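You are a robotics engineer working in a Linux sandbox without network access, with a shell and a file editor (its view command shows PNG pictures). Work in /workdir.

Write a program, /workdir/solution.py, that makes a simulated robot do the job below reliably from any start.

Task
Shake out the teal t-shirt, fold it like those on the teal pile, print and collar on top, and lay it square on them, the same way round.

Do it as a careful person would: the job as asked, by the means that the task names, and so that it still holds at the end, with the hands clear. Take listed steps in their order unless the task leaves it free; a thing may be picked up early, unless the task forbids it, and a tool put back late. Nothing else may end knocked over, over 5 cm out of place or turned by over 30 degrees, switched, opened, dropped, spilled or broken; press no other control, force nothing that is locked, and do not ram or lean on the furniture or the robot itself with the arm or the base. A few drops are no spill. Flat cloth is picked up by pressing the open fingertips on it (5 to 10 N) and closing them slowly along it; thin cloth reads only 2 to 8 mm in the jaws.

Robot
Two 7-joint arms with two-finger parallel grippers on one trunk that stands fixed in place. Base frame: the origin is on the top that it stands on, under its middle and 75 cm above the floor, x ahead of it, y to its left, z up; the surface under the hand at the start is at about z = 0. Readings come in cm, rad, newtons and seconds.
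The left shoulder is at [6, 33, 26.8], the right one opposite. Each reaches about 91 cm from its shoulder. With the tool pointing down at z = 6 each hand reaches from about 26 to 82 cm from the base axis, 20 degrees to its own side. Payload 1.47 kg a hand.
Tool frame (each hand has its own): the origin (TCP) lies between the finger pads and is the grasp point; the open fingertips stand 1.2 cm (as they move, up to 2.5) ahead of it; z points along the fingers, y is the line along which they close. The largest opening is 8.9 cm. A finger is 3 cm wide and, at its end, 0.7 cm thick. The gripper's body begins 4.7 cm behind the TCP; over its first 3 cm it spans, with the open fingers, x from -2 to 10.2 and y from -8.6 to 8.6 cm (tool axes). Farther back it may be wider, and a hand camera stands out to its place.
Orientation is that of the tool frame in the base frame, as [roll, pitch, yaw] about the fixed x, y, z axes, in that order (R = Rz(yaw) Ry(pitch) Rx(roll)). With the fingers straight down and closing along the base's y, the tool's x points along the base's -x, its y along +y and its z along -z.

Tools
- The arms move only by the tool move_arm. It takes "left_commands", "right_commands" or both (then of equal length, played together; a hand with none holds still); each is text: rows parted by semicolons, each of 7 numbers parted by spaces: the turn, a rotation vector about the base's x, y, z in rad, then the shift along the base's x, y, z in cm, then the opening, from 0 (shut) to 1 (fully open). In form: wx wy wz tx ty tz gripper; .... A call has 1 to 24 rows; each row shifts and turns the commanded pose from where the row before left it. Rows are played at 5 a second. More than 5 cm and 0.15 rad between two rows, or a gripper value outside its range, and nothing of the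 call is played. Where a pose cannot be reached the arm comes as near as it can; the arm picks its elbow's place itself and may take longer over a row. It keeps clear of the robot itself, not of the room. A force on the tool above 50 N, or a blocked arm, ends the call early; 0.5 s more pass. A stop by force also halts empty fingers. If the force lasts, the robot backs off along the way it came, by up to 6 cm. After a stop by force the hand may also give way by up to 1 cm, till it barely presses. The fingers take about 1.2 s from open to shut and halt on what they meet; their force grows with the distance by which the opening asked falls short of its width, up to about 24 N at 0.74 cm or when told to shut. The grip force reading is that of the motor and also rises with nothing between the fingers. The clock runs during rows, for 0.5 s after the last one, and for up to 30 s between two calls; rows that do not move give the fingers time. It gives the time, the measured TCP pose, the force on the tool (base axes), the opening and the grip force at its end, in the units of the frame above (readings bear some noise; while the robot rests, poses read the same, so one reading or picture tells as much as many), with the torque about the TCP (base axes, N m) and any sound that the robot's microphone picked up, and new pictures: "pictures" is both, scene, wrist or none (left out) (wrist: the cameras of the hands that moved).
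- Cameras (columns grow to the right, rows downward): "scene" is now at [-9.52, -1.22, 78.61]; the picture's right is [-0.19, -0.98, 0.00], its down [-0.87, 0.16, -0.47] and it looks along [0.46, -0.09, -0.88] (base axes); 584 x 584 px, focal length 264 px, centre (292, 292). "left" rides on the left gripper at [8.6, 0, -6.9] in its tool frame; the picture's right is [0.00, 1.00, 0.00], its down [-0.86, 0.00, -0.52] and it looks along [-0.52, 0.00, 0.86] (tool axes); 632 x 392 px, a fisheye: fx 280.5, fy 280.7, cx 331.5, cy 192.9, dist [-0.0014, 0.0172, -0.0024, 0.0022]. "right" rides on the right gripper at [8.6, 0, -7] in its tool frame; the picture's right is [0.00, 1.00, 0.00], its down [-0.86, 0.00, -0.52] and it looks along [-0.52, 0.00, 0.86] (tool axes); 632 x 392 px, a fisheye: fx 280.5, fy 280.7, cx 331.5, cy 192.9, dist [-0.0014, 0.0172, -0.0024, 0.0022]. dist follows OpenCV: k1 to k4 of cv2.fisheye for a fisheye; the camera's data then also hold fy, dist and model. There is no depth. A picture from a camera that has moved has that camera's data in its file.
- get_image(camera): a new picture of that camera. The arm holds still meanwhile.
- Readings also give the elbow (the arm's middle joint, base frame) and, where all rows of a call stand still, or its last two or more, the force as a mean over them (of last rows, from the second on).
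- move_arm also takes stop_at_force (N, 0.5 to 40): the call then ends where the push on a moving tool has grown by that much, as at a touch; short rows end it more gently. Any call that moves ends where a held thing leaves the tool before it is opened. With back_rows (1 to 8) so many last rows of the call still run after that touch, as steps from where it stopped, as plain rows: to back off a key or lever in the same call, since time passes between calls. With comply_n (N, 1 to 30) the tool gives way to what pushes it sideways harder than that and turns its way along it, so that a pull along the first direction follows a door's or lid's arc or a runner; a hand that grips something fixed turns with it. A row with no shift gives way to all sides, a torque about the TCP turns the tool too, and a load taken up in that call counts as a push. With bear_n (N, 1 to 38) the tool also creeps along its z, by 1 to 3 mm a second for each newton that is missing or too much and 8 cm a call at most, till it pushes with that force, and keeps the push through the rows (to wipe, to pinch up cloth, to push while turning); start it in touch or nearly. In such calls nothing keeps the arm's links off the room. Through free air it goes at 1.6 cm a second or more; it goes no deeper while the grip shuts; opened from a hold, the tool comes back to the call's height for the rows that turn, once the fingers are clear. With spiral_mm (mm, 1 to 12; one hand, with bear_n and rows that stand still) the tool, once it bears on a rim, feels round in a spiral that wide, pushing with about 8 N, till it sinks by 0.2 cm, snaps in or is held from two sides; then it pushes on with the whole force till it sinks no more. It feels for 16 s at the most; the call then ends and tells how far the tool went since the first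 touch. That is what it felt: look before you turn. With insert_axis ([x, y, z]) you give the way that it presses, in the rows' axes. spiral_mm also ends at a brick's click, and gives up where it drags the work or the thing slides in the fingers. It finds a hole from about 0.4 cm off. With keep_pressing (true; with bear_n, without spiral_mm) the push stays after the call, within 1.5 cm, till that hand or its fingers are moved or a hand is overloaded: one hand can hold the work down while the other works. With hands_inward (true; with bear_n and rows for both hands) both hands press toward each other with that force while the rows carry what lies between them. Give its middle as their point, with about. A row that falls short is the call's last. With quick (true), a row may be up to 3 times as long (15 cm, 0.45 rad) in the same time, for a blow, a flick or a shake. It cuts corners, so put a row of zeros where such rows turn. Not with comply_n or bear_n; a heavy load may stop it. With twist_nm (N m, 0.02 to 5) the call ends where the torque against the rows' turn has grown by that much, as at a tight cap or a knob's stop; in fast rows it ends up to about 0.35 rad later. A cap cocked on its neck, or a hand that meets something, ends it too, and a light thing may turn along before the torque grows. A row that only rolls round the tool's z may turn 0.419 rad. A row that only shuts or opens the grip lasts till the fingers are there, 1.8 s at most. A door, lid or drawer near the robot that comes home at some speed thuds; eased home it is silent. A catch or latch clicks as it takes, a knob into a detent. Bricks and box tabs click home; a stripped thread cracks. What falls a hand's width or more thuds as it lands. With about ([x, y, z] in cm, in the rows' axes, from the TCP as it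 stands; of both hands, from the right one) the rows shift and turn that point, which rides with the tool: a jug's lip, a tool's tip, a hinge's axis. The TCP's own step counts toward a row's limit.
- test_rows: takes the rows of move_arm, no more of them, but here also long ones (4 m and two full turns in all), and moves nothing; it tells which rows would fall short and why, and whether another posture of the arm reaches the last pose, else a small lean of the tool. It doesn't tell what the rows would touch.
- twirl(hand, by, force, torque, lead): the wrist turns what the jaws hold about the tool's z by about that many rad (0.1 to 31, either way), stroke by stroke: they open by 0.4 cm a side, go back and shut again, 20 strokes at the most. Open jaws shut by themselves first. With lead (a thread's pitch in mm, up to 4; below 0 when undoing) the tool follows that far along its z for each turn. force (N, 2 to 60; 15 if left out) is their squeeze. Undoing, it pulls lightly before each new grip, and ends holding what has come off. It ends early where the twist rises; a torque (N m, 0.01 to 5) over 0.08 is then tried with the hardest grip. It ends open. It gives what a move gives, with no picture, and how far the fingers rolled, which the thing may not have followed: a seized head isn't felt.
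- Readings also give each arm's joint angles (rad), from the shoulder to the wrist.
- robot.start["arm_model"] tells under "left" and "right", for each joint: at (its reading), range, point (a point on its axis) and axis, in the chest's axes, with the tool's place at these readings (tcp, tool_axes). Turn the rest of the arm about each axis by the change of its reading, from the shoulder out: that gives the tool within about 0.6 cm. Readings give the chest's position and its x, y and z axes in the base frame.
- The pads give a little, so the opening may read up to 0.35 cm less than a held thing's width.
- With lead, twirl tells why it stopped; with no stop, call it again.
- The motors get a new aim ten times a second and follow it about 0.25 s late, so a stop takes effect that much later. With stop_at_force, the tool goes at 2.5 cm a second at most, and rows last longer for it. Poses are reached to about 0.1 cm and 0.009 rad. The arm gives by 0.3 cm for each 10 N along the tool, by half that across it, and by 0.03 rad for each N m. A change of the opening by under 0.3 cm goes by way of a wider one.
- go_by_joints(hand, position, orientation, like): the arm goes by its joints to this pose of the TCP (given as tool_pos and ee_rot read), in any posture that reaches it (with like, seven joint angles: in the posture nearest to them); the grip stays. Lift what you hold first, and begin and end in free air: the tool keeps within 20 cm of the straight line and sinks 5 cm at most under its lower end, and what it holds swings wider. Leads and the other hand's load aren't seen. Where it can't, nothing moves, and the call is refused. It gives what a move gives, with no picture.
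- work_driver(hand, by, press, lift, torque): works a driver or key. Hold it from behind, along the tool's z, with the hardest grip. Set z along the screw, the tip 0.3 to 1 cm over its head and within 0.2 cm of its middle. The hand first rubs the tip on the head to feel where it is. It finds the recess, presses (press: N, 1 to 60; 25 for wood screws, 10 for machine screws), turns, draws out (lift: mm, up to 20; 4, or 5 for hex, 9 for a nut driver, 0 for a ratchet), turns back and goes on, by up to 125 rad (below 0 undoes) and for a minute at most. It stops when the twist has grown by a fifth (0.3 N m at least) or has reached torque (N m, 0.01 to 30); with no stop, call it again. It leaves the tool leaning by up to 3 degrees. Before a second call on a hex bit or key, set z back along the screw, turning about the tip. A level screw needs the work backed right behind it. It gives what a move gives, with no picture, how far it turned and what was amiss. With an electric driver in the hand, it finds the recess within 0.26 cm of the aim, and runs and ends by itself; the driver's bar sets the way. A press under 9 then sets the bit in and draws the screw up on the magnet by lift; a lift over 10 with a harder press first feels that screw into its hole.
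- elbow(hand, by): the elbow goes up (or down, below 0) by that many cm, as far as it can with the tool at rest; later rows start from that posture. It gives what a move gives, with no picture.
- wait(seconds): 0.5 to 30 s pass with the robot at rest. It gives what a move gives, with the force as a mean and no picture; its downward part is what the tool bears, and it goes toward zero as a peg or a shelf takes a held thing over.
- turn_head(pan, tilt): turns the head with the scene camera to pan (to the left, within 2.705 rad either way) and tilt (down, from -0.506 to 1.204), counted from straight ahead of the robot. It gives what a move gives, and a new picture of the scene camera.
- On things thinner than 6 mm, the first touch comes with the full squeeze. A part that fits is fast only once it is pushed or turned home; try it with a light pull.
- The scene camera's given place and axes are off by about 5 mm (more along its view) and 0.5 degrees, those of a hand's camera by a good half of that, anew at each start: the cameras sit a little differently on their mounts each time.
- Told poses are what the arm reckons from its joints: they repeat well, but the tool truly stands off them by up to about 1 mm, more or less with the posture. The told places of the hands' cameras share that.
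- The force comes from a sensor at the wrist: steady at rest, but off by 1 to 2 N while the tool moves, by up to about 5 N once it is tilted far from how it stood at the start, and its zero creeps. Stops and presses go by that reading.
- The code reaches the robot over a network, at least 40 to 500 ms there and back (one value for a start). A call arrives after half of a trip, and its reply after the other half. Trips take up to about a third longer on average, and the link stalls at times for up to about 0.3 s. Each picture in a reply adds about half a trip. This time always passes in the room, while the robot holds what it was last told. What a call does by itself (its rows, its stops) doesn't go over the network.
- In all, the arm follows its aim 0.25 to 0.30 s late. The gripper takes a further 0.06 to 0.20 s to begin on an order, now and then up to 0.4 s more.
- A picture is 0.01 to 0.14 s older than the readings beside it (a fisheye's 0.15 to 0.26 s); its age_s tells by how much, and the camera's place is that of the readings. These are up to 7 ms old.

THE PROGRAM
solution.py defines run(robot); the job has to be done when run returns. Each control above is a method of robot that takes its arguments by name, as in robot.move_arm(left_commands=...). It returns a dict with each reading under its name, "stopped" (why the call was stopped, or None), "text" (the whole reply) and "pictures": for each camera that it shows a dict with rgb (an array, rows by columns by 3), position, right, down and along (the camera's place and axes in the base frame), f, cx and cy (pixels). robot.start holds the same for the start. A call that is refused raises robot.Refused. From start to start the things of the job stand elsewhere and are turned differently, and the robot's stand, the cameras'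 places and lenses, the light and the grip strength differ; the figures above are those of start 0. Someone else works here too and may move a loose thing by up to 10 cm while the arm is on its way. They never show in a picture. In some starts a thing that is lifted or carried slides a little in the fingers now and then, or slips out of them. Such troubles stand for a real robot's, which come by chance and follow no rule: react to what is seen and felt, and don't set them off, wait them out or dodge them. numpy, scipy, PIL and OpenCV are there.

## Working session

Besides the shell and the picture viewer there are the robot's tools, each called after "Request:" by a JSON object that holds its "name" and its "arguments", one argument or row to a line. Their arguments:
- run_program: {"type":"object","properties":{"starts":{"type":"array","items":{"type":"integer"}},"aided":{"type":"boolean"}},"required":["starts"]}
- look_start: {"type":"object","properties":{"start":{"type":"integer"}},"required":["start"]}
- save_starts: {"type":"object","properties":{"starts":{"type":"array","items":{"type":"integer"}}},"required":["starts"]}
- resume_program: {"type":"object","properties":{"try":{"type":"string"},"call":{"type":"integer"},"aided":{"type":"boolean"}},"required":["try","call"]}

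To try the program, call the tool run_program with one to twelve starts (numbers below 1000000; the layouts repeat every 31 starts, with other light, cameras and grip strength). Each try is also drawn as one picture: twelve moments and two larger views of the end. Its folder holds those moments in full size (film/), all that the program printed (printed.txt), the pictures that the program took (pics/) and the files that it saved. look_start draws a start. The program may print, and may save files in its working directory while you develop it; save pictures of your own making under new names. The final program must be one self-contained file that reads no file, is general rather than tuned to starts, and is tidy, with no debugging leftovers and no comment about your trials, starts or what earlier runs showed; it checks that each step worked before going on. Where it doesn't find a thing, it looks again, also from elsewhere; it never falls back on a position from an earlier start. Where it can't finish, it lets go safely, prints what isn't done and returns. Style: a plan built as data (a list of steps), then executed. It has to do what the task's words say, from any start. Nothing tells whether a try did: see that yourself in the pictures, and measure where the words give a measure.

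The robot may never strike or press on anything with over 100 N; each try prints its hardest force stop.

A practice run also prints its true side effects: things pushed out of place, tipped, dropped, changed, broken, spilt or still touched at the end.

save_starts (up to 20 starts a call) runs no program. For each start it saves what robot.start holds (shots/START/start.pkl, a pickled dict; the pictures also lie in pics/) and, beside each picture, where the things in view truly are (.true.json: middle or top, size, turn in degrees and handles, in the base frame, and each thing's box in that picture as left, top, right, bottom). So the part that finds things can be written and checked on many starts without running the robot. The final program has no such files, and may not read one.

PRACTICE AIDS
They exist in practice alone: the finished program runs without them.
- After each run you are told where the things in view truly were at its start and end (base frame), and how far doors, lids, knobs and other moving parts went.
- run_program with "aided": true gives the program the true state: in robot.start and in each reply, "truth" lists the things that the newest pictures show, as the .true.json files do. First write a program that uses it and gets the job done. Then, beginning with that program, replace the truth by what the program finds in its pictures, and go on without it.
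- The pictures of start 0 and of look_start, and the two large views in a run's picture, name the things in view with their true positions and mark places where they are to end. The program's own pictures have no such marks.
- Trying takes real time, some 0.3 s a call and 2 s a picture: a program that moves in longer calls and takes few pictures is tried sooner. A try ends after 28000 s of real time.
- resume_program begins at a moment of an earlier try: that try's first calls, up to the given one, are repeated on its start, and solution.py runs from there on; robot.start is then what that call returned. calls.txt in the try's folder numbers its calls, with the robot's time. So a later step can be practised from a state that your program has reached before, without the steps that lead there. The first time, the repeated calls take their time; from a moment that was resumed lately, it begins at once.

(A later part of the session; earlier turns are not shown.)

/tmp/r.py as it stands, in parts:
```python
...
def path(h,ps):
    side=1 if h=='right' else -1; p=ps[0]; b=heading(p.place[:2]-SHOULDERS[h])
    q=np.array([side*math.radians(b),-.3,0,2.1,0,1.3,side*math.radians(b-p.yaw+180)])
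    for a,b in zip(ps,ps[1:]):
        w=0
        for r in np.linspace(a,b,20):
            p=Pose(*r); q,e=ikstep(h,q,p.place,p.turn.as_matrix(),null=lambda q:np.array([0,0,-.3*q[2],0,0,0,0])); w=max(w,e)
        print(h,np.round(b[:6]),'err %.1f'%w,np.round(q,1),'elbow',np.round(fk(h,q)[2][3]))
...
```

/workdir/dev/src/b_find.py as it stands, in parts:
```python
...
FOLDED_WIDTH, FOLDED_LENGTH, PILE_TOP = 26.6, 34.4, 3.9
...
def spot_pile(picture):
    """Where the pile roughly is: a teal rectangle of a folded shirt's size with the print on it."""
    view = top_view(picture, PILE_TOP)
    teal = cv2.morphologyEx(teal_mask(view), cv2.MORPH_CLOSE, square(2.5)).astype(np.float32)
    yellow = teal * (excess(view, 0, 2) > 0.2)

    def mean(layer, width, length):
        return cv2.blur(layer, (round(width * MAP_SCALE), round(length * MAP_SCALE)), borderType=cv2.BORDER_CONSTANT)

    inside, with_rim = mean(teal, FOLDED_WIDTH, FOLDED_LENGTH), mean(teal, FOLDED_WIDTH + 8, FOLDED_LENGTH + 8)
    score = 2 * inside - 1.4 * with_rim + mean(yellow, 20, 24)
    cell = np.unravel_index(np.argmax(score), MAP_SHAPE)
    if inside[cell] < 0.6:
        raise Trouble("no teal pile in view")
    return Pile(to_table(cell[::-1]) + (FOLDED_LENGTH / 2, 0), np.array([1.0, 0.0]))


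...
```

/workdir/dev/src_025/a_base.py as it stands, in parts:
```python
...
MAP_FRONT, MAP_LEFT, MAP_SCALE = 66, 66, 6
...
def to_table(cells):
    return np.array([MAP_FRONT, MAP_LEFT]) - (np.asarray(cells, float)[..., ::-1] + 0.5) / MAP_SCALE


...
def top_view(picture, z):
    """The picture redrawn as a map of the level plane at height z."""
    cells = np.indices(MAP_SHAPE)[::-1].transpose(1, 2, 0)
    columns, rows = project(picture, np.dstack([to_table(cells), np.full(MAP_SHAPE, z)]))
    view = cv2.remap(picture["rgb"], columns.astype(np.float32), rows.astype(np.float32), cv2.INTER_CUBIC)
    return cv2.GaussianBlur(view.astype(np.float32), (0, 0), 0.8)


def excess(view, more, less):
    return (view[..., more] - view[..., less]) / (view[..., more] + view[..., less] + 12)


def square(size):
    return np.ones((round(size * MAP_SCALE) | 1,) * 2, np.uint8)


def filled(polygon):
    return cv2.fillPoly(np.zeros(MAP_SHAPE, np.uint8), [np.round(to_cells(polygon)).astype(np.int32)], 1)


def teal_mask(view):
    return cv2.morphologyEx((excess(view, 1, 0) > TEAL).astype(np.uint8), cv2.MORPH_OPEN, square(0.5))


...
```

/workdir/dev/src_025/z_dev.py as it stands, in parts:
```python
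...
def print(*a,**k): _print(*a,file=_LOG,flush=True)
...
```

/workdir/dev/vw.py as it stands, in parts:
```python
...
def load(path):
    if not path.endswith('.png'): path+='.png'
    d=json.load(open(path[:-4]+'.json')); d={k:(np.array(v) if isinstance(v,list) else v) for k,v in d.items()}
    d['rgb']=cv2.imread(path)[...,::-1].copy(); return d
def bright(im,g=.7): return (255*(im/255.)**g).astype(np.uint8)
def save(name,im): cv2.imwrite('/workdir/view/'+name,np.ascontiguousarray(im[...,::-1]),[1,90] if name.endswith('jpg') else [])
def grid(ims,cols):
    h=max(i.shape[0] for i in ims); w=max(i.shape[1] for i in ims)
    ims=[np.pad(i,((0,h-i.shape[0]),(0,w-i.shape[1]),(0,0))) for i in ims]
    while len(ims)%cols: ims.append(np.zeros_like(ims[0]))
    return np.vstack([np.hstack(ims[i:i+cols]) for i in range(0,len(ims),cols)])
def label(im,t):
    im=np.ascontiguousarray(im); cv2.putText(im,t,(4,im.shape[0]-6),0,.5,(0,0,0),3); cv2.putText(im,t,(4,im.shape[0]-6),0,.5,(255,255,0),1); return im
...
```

```bash
cd /workdir; cut -c1-230 runs/028_start222/log.txt | head -90; grep -H "^edge\|Could not\|REFUSED" runs/028_start2{12,13,14,15,16,17,18,19,20,21,23}/log.txt | cut -c15-; cd dev; python3 e15.py 28 | cut -c1-230
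```

```text
layout 119
#1 survey look scene
#2 [2.6/8] take_by_side go_by_joints: l[50. 55. 20.] w8.88 F[-0.9 -0.9 -0.7] e[18 38 53] q7 -1.9 r[ 41.7 -19.9  25.5] w8.88 F[-0.2  0.   0.1] e[  8 -46  54] q7 -2.4 
#3 [9.2/21] take_by_side go_by_joints: l[50. 55. 20.] w8.88 F[-1.2 -0.9 -0.7] e[18 38 53] q7 -2.0 r[45.1 23.1 24. ] w8.88 F[-0.3 -0.2 -0.1] e[ 21 -10  39] q7 2.5 
#4 take_by_side look right
#5 [10.8/28] take_by_side : l[50. 55. 20.] w8.88 F[-1.1 -0.7 -0.7] e[18 38 53] q7 -2.0 r[45.4 23.  24.7] w8.88 F[-0.1 -0.1 -0.3] e[ 22 -10  37] q7 2.5 
Could not take the shirt by a shoulder and a hem corner: the right hand fell short of its aim.
#6 [11.8/30] clear_view : l[50. 55. 20.] w8.88 F[-1.  -0.7 -0.3] e[18 38 53] q7 -1.9 r[45.4 23.  24.7] w8.88 F[-0.3  0.   0. ] e[ 22 -10  37] q7 2.5 
#7 [13.0/32] clear_view : l[50.  55.1 20.1] w8.88 F[-1.1 -0.9 -0.6] e[18 38 54] q7 -1.9 r[45.4 23.  24.7] w8.88 F[-0.2  0.   0.1] e[ 22 -10  37] q7 2.5 
#8 [18.0/39] clear_view : l[47.9 20.1 27.1] w8.88 F[-0.9 -0.4 -0.4] e[10 32 56] q7 -1.2 r[ 45.7 -47.1  29.5] w8.88 F[-0.1 -0.1 -0.2] e[  3 -42  55] q7 1.4 
#9 [21.8/46] clear_view : l[46.8  0.2 31.3] w8.88 F[-0.2 -0.4 -0.3] e[16 28 54] q7 -0.7 r[ 45.9 -84.5  32. ] w8.88 F[0.  0.1 0. ] e[ 22 -54  40] q7 0.7 
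Could not take the hands out of the view: the left hand fell short of its aim.
#10 survey look scene
#11 [25.4/54] take_by_side go_by_joints: l[50.1 54.8 20. ] w8.88 F[-1.6 -0.8 -0.7] e[18 38 53] q7 -1.9 r[ 45.9 -84.5  32. ] w8.88 F[-0.2 -0.1  0. ] e[ 22 -54  40] q7 0.7 
#12 [32.7/66] take_by_side go_by_joints: l[50.1 54.8 20. ] w8.88 F[-0.9 -1.2 -1. ] e[18 38 53] q7 -1.9 r[46.  22.8 23.9] w8.88 F[-0.1 -0.1 -0.1] e[ 22 -10  38] q7 2.5 
#13 take_by_side look right
#14 [34.2/71] take_by_side : l[50.1 54.8 20. ] w8.88 F[-0.6 -1.2 -0.6] e[18 38 53] q7 -1.9 r[46.1 22.7 24.3] w8.88 F[-0.3 -0.2  0. ] e[ 22 -10  38] q7 2.5 
Could not take the shirt by a shoulder and a hem corner: the right hand fell short of its aim.
#15 [35.2/73] take_by_end : l[50.  54.9 20. ] w8.88 F[-1.1 -1.3 -0.7] e[18 38 53] q7 -2.0 r[46.  22.7 24.2] w8.88 F[-0.2  0.  -0.4] e[ 22 -10  37] q7 2.5 
#16 [37.1/76] take_by_end : l[49.9 55.1 20. ] w8.88 F[-0.6 -0.8 -0.6] e[18 38 53] q7 -1.9 r[46.  22.6 24.3] w8.88 F[-0.3 -0.2 -0.2] e[ 22 -11  38] q7 2.5 
#17 [39.6/81] take_by_end go_by_joints: l[ 46.  -12.8  34. ] w8.88 F[-0.3 -0.3  0. ] e[19 19 50] q7 -0.5 r[46.  22.6 24.3] w8.88 F[-0.1  0.1  0. ] e[ 22 -11  38] q7 2.5 
REFUSED take_by_end go_by_joints it found no way there; nothing moved
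REFUSED take_by_end go_by_joints it found no way there; nothing moved
REFUSED take_by_end go_by_joints it found no way there; nothing moved
Could not take it by one end: the right hand cannot get above the shirt.
#18 [41.5/85] take_by_end : l[ 46.  -12.7  34. ] w8.88 F[ 0.1 -0.2 -0.1] e[19 19 50] q7 -0.5 r[46.  22.6 24.1] w8.88 F[ 0.  -0.1 -0.3] e[ 22 -11  38] q7 2.5 
#19 [42.5/87] take_by_end : l[ 46.  -12.7  34. ] w8.88 F[-0.1 -0.6  0.2] e[19 19 49] q7 -0.5 r[46.  22.6 24.3] w8.88 F[-0.1  0.1 -0.2] e[ 22 -11  38] q7 2.5 
#20 [43.5/89] take_by_end go_by_joints: l[ 46.  -12.7  34. ] w8.88 F[ 0.2 -0.3  0. ] e[19 19 49] q7 -0.5 r[46.  22.6 24.3] w8.88 F[-0.2  0.1 -0.3] e[ 22 -11  38] q7 2.5 
REFUSED take_by_end go_by_joints it found no way there; nothing moved
REFUSED take_by_end go_by_joints it found no way there; nothing moved
REFUSED take_by_end go_by_joints it found no way there; nothing moved
Could not take it by one end: the right hand cannot get above the shirt.
#21 [45.3/92] take_by_end : l[ 46.  -12.7  34. ] w8.88 F[0.2 0.2 0.1] e[19 19 49] q7 -0.5 r[46.1 22.7 24.2] w8.88 F[-0.2  0.   0.1] e[ 22 -10  37] q7 2.5 
#22 [46.3/95] take_by_end : l[ 46.  -12.8  34. ] w8.88 F[-0.1 -0.2 -0.2] e[19 19 49] q7 -0.5 r[46.  22.7 24.4] w8.88 F[-0.1  0.   0. ] e[ 22 -10  37] q7 2.5 
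#23 [47.3/96] take_by_end go_by_joints: l[ 46.  -12.8  34. ] w8.88 F[-0.2 -0.3 -0.2] e[19 19 49] q7 -0.5 r[46.  22.7 24.4] w8.88 F[0. 0. 0.] e[ 22 -10  37] q7 2.5 
REFUSED take_by_end go_by_joints it found no way there; nothing moved
REFUSED take_by_end go_by_joints it found no way there; nothing moved
REFUSED take_by_end go_by_joints it found no way there; nothing moved
Could not take it by one end: the right hand cannot get above the shirt.
#24 [49.3/100] take_by_end : l[ 46.1 -12.7  34. ] w8.88 F[ 0.   0.2 -0.2] e[19 19 49] q7 -0.5 r[46.  22.7 24.4] w8.88 F[0.1 0.  0.1] e[ 22 -10  37] q7 2.5 
#25 [50.4/102] take_by_end : l[ 46.  -12.7  34. ] w8.88 F[ 0.  -0.1 -0.4] e[19 19 49] q7 -0.5 r[46.1 22.7 24.3] w8.88 F[-0.1  0.  -0.1] e[ 22 -10  36] q7 2.5 
#26 [51.5/104] take_by_end go_by_joints: l[ 45.9 -12.7  34. ] w8.88 F[ 0.2 -0.1 -0.4] e[19 19 50] q7 -0.5 r[46.1 22.7 24.2] w8.88 F[0.1 0.  0. ] e[ 22 -10  36] q7 2.5 
REFUSED take_by_end go_by_joints it found no way there; nothing moved
REFUSED take_by_end go_by_joints it found no way there; nothing moved
REFUSED take_by_end go_by_joints it found no way there; nothing moved
Could not take it by one end: the right hand cannot get above the shirt.
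#27 [53.2/107] give_up : l[ 46.1 -12.7  34. ] w8.88 F[ 0.  -0.1 -0.1] e[19 19 50] q7 -0.5 r[46.1 22.7 24.3] w8.88 F[ 0.   0.  -0.1] e[ 22 -10  36] q7 2.5 
#28 [54.2/109] give_up : l[ 46.  -12.7  34. ] w8.88 F[ 0.1 -0.2 -0.3] e[19 19 49] q7 -0.5 r[46.1 22.7 24.3] w8.88 F[-0.2  0.   0. ] e[ 22 -10  36] q7 2.5 
#29 [55.4/110] give_up : l[ 46.  -12.8  34. ] w8.88 F[-0.2 -0.3 -0.1] e[19 19 49] q7 -0.5 r[46.  22.6 24.3] w8.88 F[ 0.2  0.2 -0.1] e[ 22 -10  37] q7 2.5 
#30 [56.5/112] give_up : l[ 46.  -12.8  34. ] w8.88 F[-0.1 -0.1 -0.3] e[19 19 49] q7 -0.5 r[46.1 22.7 24.3] w8.88 F[ 0.1 -0.1 -0.1] e[ 23 -10  35] q7 2.5 
Not done: take it by one end; take it by opposite corners; spread it from these; take it by a shoulder again; shake it out; spread it; take it by its far fold line; fold its sides under; take it across its middle; fold it in half;
212/log.txt:edge L 16.3 R 13.1 at s -9.9; s -18.1 17.9
212/log.txt:edge L 15.2 R 13.3 at s -4.0; s -18.1 18.0
212/log.txt:edge L 14.9 R 13.4 at s -10.3; s -18.0 18.1
213/log.txt:edge L 14.4 R 14.0 at s -4.8; s -18.2 18.4
213/log.txt:edge L 14.4 R 14.0 at s -4.6; s -18.3 18.4
214/log.txt:edge L 14.0 R 14.2 at s -3.9; s -18.0 17.7
214/log.txt:edge L 14.0 R 14.2 at s -3.8; s -18.1 17.7
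215/log.txt:edge L 14.5 R 13.3 at s -8.4; s -18.5 17.9
215/log.txt:edge L 14.3 R 13.5 at s -8.7; s -18.6 17.8
216/log.txt:edge L 15.4 R 13.8 at s -7.5; s -18.8 17.3
216/log.txt:edge L 15.0 R 14.0 at s -1.7; s -18.7 17.4
216/log.txt:edge L 14.7 R 14.0 at s -12.6; s -19.0 17.3
217/log.txt:edge L 14.7 R 13.9 at s -5.0; s -17.9 17.8
217/log.txt:edge L 14.6 R 13.9 at s -9.1; s -17.9 17.8
218/log.txt:edge L 13.4 R 14.1 at s -10.6; s -18.2 17.8
218/log.txt:edge L 13.4 R 14.1 at s -9.9; s -18.4 17.8
219/log.txt:edge L 16.6 R 13.8 at s -12.7; s -17.2 17.8
219/log.txt:edge L 15.7 R 13.8 at s -9.3; s -17.3 17.8
219/log.txt:edge L 15.2 R 13.8 at s -5.6; s -17.3 17.8
220/log.txt:edge L 14.3 R 13.8 at s -5.4; s -16.8 17.7
220/log.txt:edge L 14.1 R 14.0 at s -6.0; s -16.8 17.7
221/log.txt:edge L 13.9 R 15.7 at s -10.5; s -16.9 18.1
221/log.txt:edge L 14.1 R 15.4 at s -11.3; s -16.9 18.1
221/log.txt:edge L 14.1 R 14.8 at s -5.8; s -16.9 18.1
223/log.txt:edge L 13.3 R 15.2 at s -10.8; s -17.3 17.7
223/log.txt:edge L 13.6 R 14.7 at s -5.4; s -17.3 17.8
223/log.txt:edge L 13.5 R 14.9 at s -5.7; s -17.3 17.8
212  | L [13.6 13.6 14.3 14.3 14.3 13.7] R [14.4 14.5 14.2 14.1 14.  13.9] max 14.4 14.5 W 28.9 (pile 13.7 14.1) s -17.6 19.1 (-16.5 18.4) neck nan strip [23.  24.8 25.4] [-12.  11.]
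213  | L [13.7 14.  14.3 14.6 14.3 13.9] R [14.3 14.2 13.9 13.9 13.7 13.5] max 14.6 14.3 W 28.9 (pile 14.4 13.9) s -17.6 19.7 (-16.6 18.6) neck nan strip [23.4 25.3 23.9] [-11.9  11.5]
214  | L [13.4 13.3 13.5 14.1 14.  13.4] R [14.4 14.3 14.2 14.4 14.1 13.5] max 14.1 14.4 W 28.6 (pile 13.6 13.8) s -18.1 18.4 (-16.3 18.0) neck nan strip [24.3 25.7 24.2] [-11.6  12.7]
215  | L [13.9 13.7 14.1 14.6 14.8 14.2] R [14.4 14.3 14.1 14.  13.9 13.6] max 14.8 14.4 W 29.2 (pile 14.3 13.7) s -18.9 18.0 (-17.3 17.7) neck nan strip [23.6 24.4 25.1] [-10.9  12.7]
216  | L [13.9 14.2 14.3 14.4 14.5 14.6] R [14.2 14.2 13.9 13.8 13.9 13.9] max 14.6 14.2 W 28.8 (pile 13.9 13.5) s -19.3 17.7 (-16.7 17.8) neck nan strip [24.7 25.6 24.4] [-11.3  13.4]
217  | L [13.9 13.9 14.5 15.1 14.8 13.9] R [14.2 14.2 13.8 13.6 14.2 13.2] max 15.1 14.2 W 29.3 (pile 14.1 13.6) s -17.8 18.5 (-16.2 18.1) neck nan strip [24.4 25.1 25.6] [-12.2  12.2]
218  | L [13.6 13.4 13.5 13.6 13.7 13.4] R [14.6 14.7 14.4 14.3 14.4 14.4] max 13.7 14.7 W 28.4 (pile 13.4 14.0) s -18.3 18.5 (-16.5 18.0) neck nan strip [24.7 24.9 25.5] [-11.8  12.9]
219  | L [14.1 14.5 15.2 15.4 15.1 14.6] R [14.1 14.  13.7 13.6 13.5 13.3] max 15.4 14.1 W 29.5 (pile 14.2 13.4) s -17.3 18.4 (-16.6 18.0) neck nan strip [24.8 25.4 26.1] [-11.8  13. ]
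220  | L [14.2 14.  14.1 14.6 14.5 14. ] R [14.1 14.2 13.8 13.8 13.5 13.4] max 14.6 14.2 W 28.8 (pile 14.1 13.5) s -16.6 18.6 (-16.5 18.3) neck nan strip [22.9 23.8 24.4] [-10.2  12.7]
221  | L [13.8 13.7 13.8 14.1 14.  13.8] R [14.4 14.3 14.4 15.1 14.8 14.7] max 14.1 15.1 W 29.2 (pile 13.9 13.8) s -16.6 19.1 (-16.3 18.3) neck nan strip [24.5 24.8 25.6] [-11.7  12.8]
223  | L [13.8 13.7 13.8 14.1 14.4 14.2] R [14.4 14.2 13.9 14.6 14.5 14.1] max 14.4 14.7 W 29.1 (pile 13.9 13.7) s -17.3 18.4 (-16.3 17.9) neck nan strip [24.4 24.8 25.1] [-10.4  14. ]
mean  left right W flare Wfold neck [14.5 14.4 29.   4.5 28.1  nan] sd [0.5 0.3 0.3 0.6 0.1 nan]
```

View /workdir/view/v.jpg

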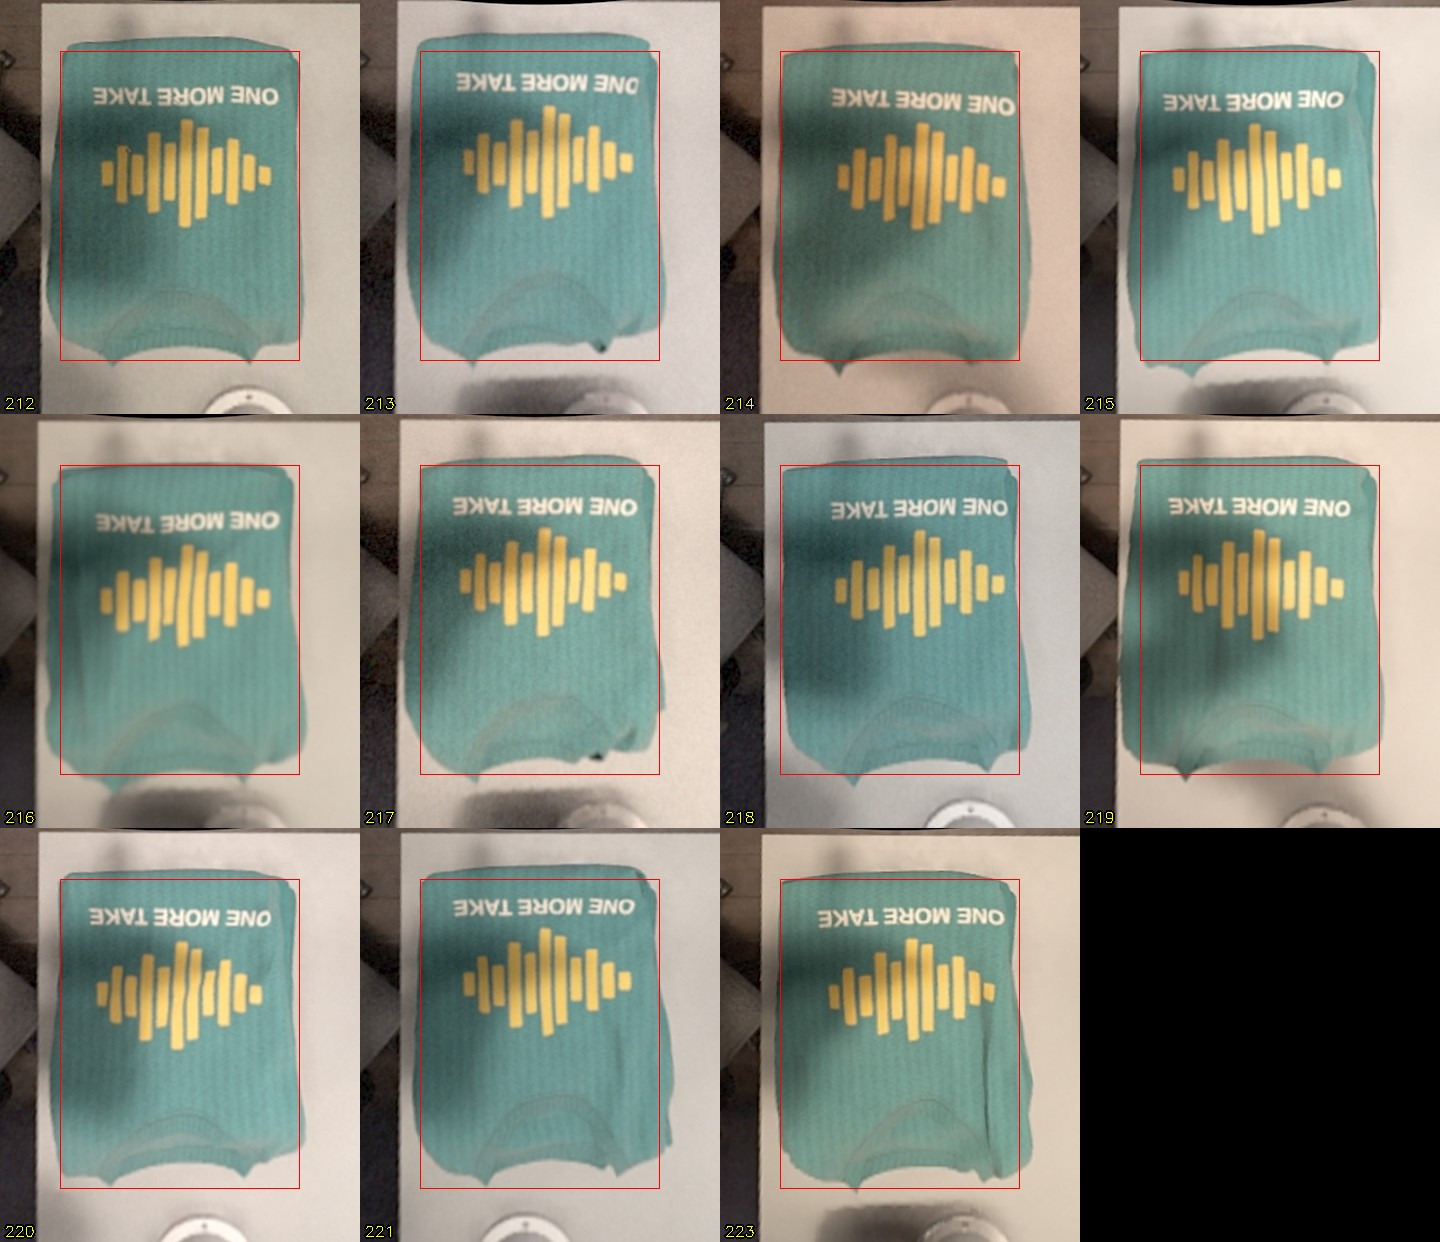

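View /workdir/runs/028_start222/film.png

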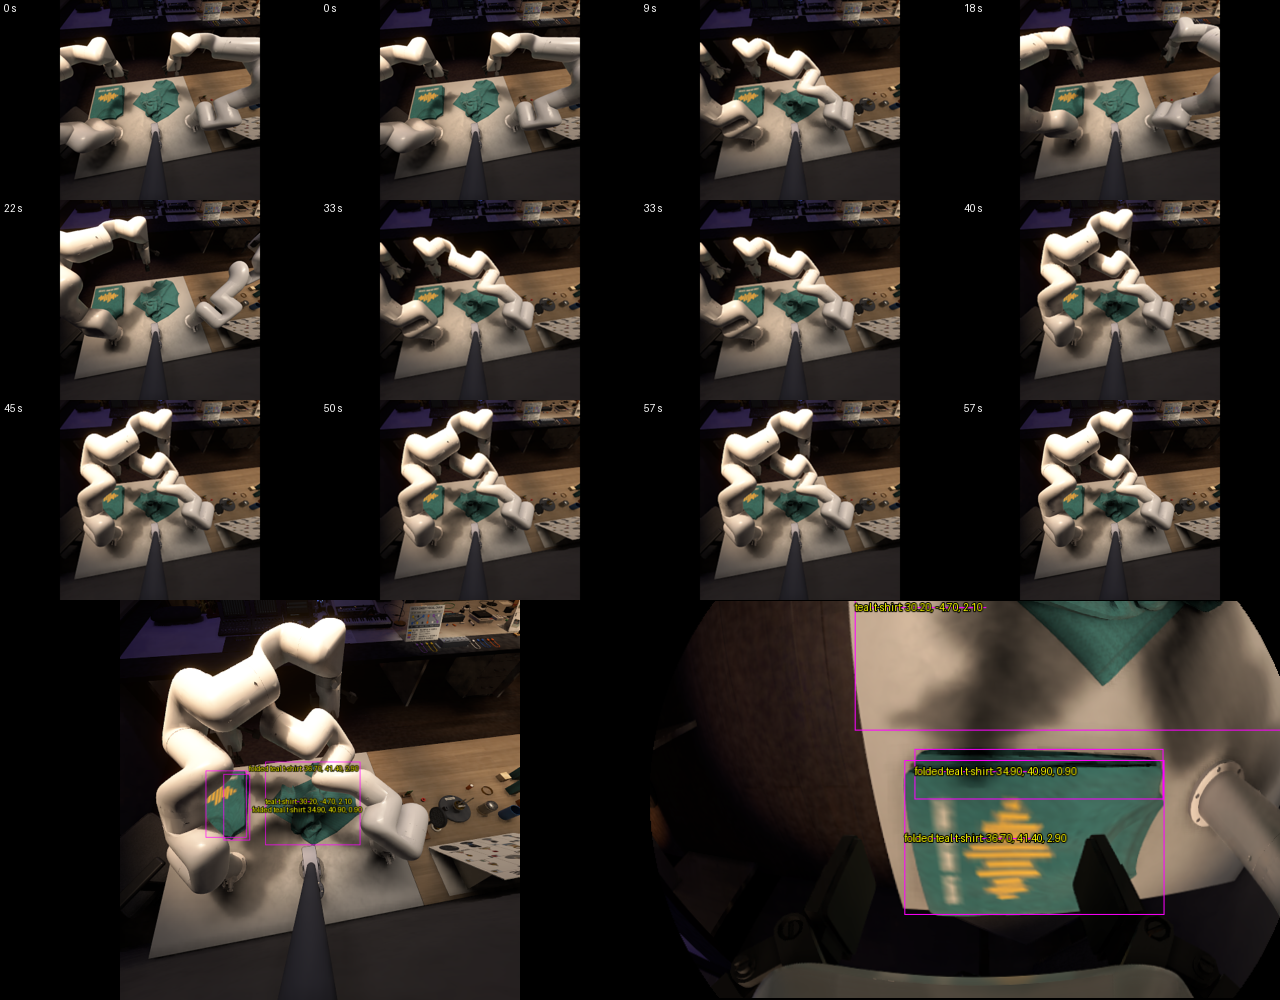

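```bash
cd /workdir/dev; cat > e21.py <<'P'
"""pile finder on all first scene pictures"""
import glob,os,sys,pickle,numpy as np
from vw import *
G={}; exec(open('src/a_base.py').read()+open('src/b_find.py').read(),G); globals().update({k:v for k,v in G.items() if k not in('grid','label','save','load','project')})
def scenes():
    out={}
    for d in sorted(glob.glob('/workdir/runs/*_start*'))+sorted(glob.glob('/workdir/shots/*')):
        f=sorted(glob.glob(d+'/pics/*_scene.png'))
        n=int(d.split('start')[-1]) if 'runs' in d else int(d.split('/')[-1])
        if f and int(os.path.basename(f[0])[:3])<=3: out.setdefault(n,f[0])
    return out
if __name__=='__main__':
    ims=[];R=[]
    for n,f in sorted(scenes().items()):
        p=load(f); view=top_view(p,PILE_TOP)
        teal=cv2.morphologyEx(teal_mask(view),cv2.MORPH_CLOSE,square(2.5)).astype(np.float32)
        yellow=teal*(excess(view,0,2)>0.2)
        mean=lambda layer,w,l:cv2.blur(layer,(round(w*6),round(l*6)),borderType=cv2.BORDER_CONSTANT)
        a,b,c=mean(teal,FOLDED_WIDTH,FOLDED_LENGTH),mean(teal,FOLDED_WIDTH+8,FOLDED_LENGTH+8),mean(yellow,20,24)
        sc=2*a-1.4*b+c; col=int((66-22)*6)
        i=np.unravel_index(np.argmax(sc[:,:col]),sc[:,:col].shape); j=np.unravel_index(np.argmax(sc[:,col:]),sc[:,col:].shape); j=(j[0],j[1]+col)
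        R.append((sc[i]-sc[j],n,a[i],b[i],c[i],a[j],b[j],c[j],*to_table(i[::-1]),view,teal,yellow))
    R.sort(key=lambda r:r[0]); print(len(R))
    for r in R[:14]+R[-3:]: print(r[1],'margin %.2f'%r[0],np.round(r[2:10],2))
    print('min',np.min([r[2:8] for r in R],0).round(2),'max',np.max([r[2:8] for r in R],0).round(2))
    for r in R[:6]:
        v,t,y=r[10:]; ims+=[label(bright(np.clip(v,0,255))[::2,::2],str(r[1])),(np.dstack([y,t,0*t])*255).astype(np.uint8)[::2,::2]]
    save('v.jpg',grid(ims,2))
P
python3 e21.py
```

```text
80
1 margin -0.07 [ 0.82  0.54  0.01  0.86  0.66  0.15 36.08 40.42]
222 margin -0.01 [ 0.76  0.51  0.01  0.89  0.68  0.   36.42 41.58]
219 margin 0.01 [ 0.78  0.53  0.01  0.89  0.68  0.   36.08 41.75]
108 margin 0.02 [ 0.8   0.55  0.01  0.88  0.68  0.   36.25 41.42]
123 margin 0.03 [ 0.79  0.54  0.01  0.88  0.67  0.   36.75 41.08]
2 margin 0.03 [ 0.84  0.6   0.01  0.9   0.69  0.   37.92 42.75]
24 margin 0.04 [ 0.81  0.55  0.01  0.9   0.69  0.   35.92 41.08]
105 margin 0.04 [ 0.81  0.56  0.01  0.88  0.68  0.   36.92 40.08]
214 margin 0.04 [ 0.8   0.54  0.    0.86  0.66  0.   36.92 40.92]
117 margin 0.04 [ 0.84  0.59  0.    0.9   0.69  0.   37.08 40.92]
109 margin 0.04 [ 0.83  0.57  0.01  0.9   0.7   0.   36.92 41.25]
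203 margin 0.05 [ 0.81  0.55  0.01  0.88  0.68  0.   35.75 41.08]
209 margin 0.05 [ 0.81  0.55  0.    0.88  0.68  0.   36.08 41.25]
17 margin 0.05 [ 0.81  0.55  0.01  0.88  0.68  0.   35.42 40.75]
8 margin 0.11 [ 0.84  0.56  0.01  0.87  0.67  0.   34.92 31.25]
11 margin 0.13 [ 0.86  0.58  0.01  0.85  0.66  0.   35.75 31.25]
9 margin 0.15 [ 0.86  0.58  0.01  0.85  0.67  0.   35.75 31.42]
min [0.76 0.51 0.   0.85 0.66 0.  ] max [0.87 0.63 0.02 0.9  0.71 0.15]
```

View /workdir/view/v.jpg

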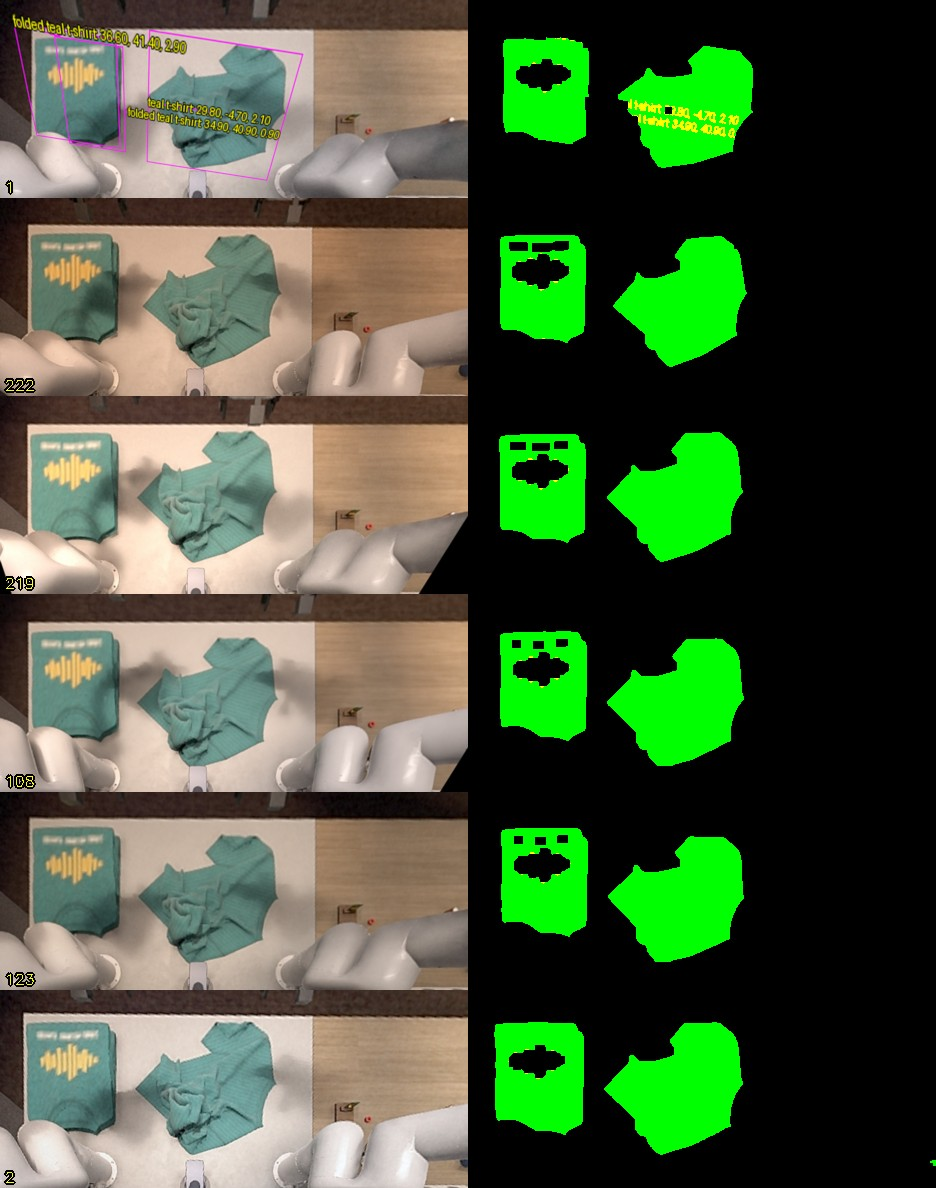

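```bash
cd /workdir/dev; python3 - <<'P'
f='src/b_find.py'; s=open(f).read()
a=s.index("    teal = cv2.morphologyEx(teal_mask(view)"); b=s.index("    cell = np.unravel_index")
s=s[:a]+'''    teal = teal_mask(view)
    yellow = closed(teal, 10) & (1 - teal) & (excess(view, 1, 2) > 0.2)
    cloth = closed(teal | yellow, 4)

    def mean(layer, width, length):
        size = round(width * MAP_SCALE), round(length * MAP_SCALE)
        return cv2.blur(layer.astype(np.float32), size, borderType=cv2.BORDER_CONSTANT)

    inside, with_rim = mean(cloth, FOLDED_WIDTH, FOLDED_LENGTH), mean(cloth, FOLDED_WIDTH + 8, FOLDED_LENGTH + 8)
    score = 2 * inside - 1.4 * with_rim + 3 * mean(yellow, FOLDED_WIDTH, FOLDED_LENGTH)
'''+s[b:]
open(f,'w').write(s)
f='src/a_base.py'; s=open(f).read()
s=s.replace('''def filled(polygon):''','''def closed(mask, gap):
    return cv2.morphologyEx(mask, cv2.MORPH_CLOSE, square(gap))


def filled(polygon):''')
open(f,'w').write(s)
s=open('e21.py').read()
s=s.replace("""        teal=cv2.morphologyEx(teal_mask(view),cv2.MORPH_CLOSE,square(2.5)).astype(np.float32)
        yellow=teal*(excess(view,0,2)>0.2)
""","""        if n==1: continue
        teal=teal_mask(view); yellow=closed(teal,10)&(1-teal)&(excess(view,1,2)>0.2); teal=closed(teal|yellow,4).astype(np.float32); yellow=yellow.astype(np.float32)
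""").replace("mean(yellow,20,24)","3*mean(yellow,FOLDED_WIDTH,FOLDED_LENGTH)").replace("    R.sort(","    print('x',np.percentile([r[8] for r in R],[0,50,100]),'y',np.percentile([(r[9]-31.4+2.5)%5-2.5 for r in R],[0,50,100]))\n    R.sort(")
open('e21.py','w').write(s)
P
python3 e21.py
```

```text
x [34.92 36.58 37.92] y [-2.48 -0.32  1.35]
79
1000 margin 0.49 [ 0.99  0.67  0.35  0.7   0.56  0.28 36.08 31.08]
110 margin 0.50 [ 0.98  0.66  0.29  0.89  0.69  0.   36.25 40.42]
2 margin 0.52 [ 0.98  0.69  0.34  0.9   0.7   0.   37.92 42.75]
117 margin 0.52 [ 0.98  0.67  0.34  0.9   0.7   0.   37.08 40.92]
5 margin 0.52 [ 0.97  0.66  0.33  0.9   0.7   0.   36.75 40.08]
9 margin 0.53 [ 0.99  0.66  0.37  0.69  0.55  0.29 35.75 31.42]
27 margin 0.53 [ 0.98  0.67  0.34  0.9   0.7   0.   37.75 40.25]
116 margin 0.53 [ 0.96  0.64  0.32  0.89  0.68  0.   36.42 40.75]
11 margin 0.53 [ 0.99  0.66  0.37  0.69  0.56  0.29 35.75 31.25]
213 margin 0.53 [ 0.97  0.64  0.32  0.89  0.69  0.   36.08 39.75]
218 margin 0.53 [ 0.98  0.67  0.32  0.88  0.68  0.   37.58 41.25]
16 margin 0.53 [ 0.97  0.66  0.34  0.91  0.7   0.   35.75 40.75]
114 margin 0.53 [ 0.99  0.68  0.33  0.9   0.7   0.   37.58 35.92]
211 margin 0.53 [ 0.98  0.67  0.33  0.89  0.69  0.   36.08 40.92]
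115 margin 0.62 [ 0.97  0.65  0.4   0.87  0.67  0.   36.75 41.08]
18 margin 0.62 [ 0.99  0.66  0.38  0.87  0.67  0.   36.42 36.58]
222 margin 0.65 [ 0.97  0.64  0.44  0.89  0.69  0.   36.42 41.58]
min [0.95 0.62 0.29 0.66 0.54 0.  ] max [1.   0.71 0.44 0.91 0.71 0.29]
```

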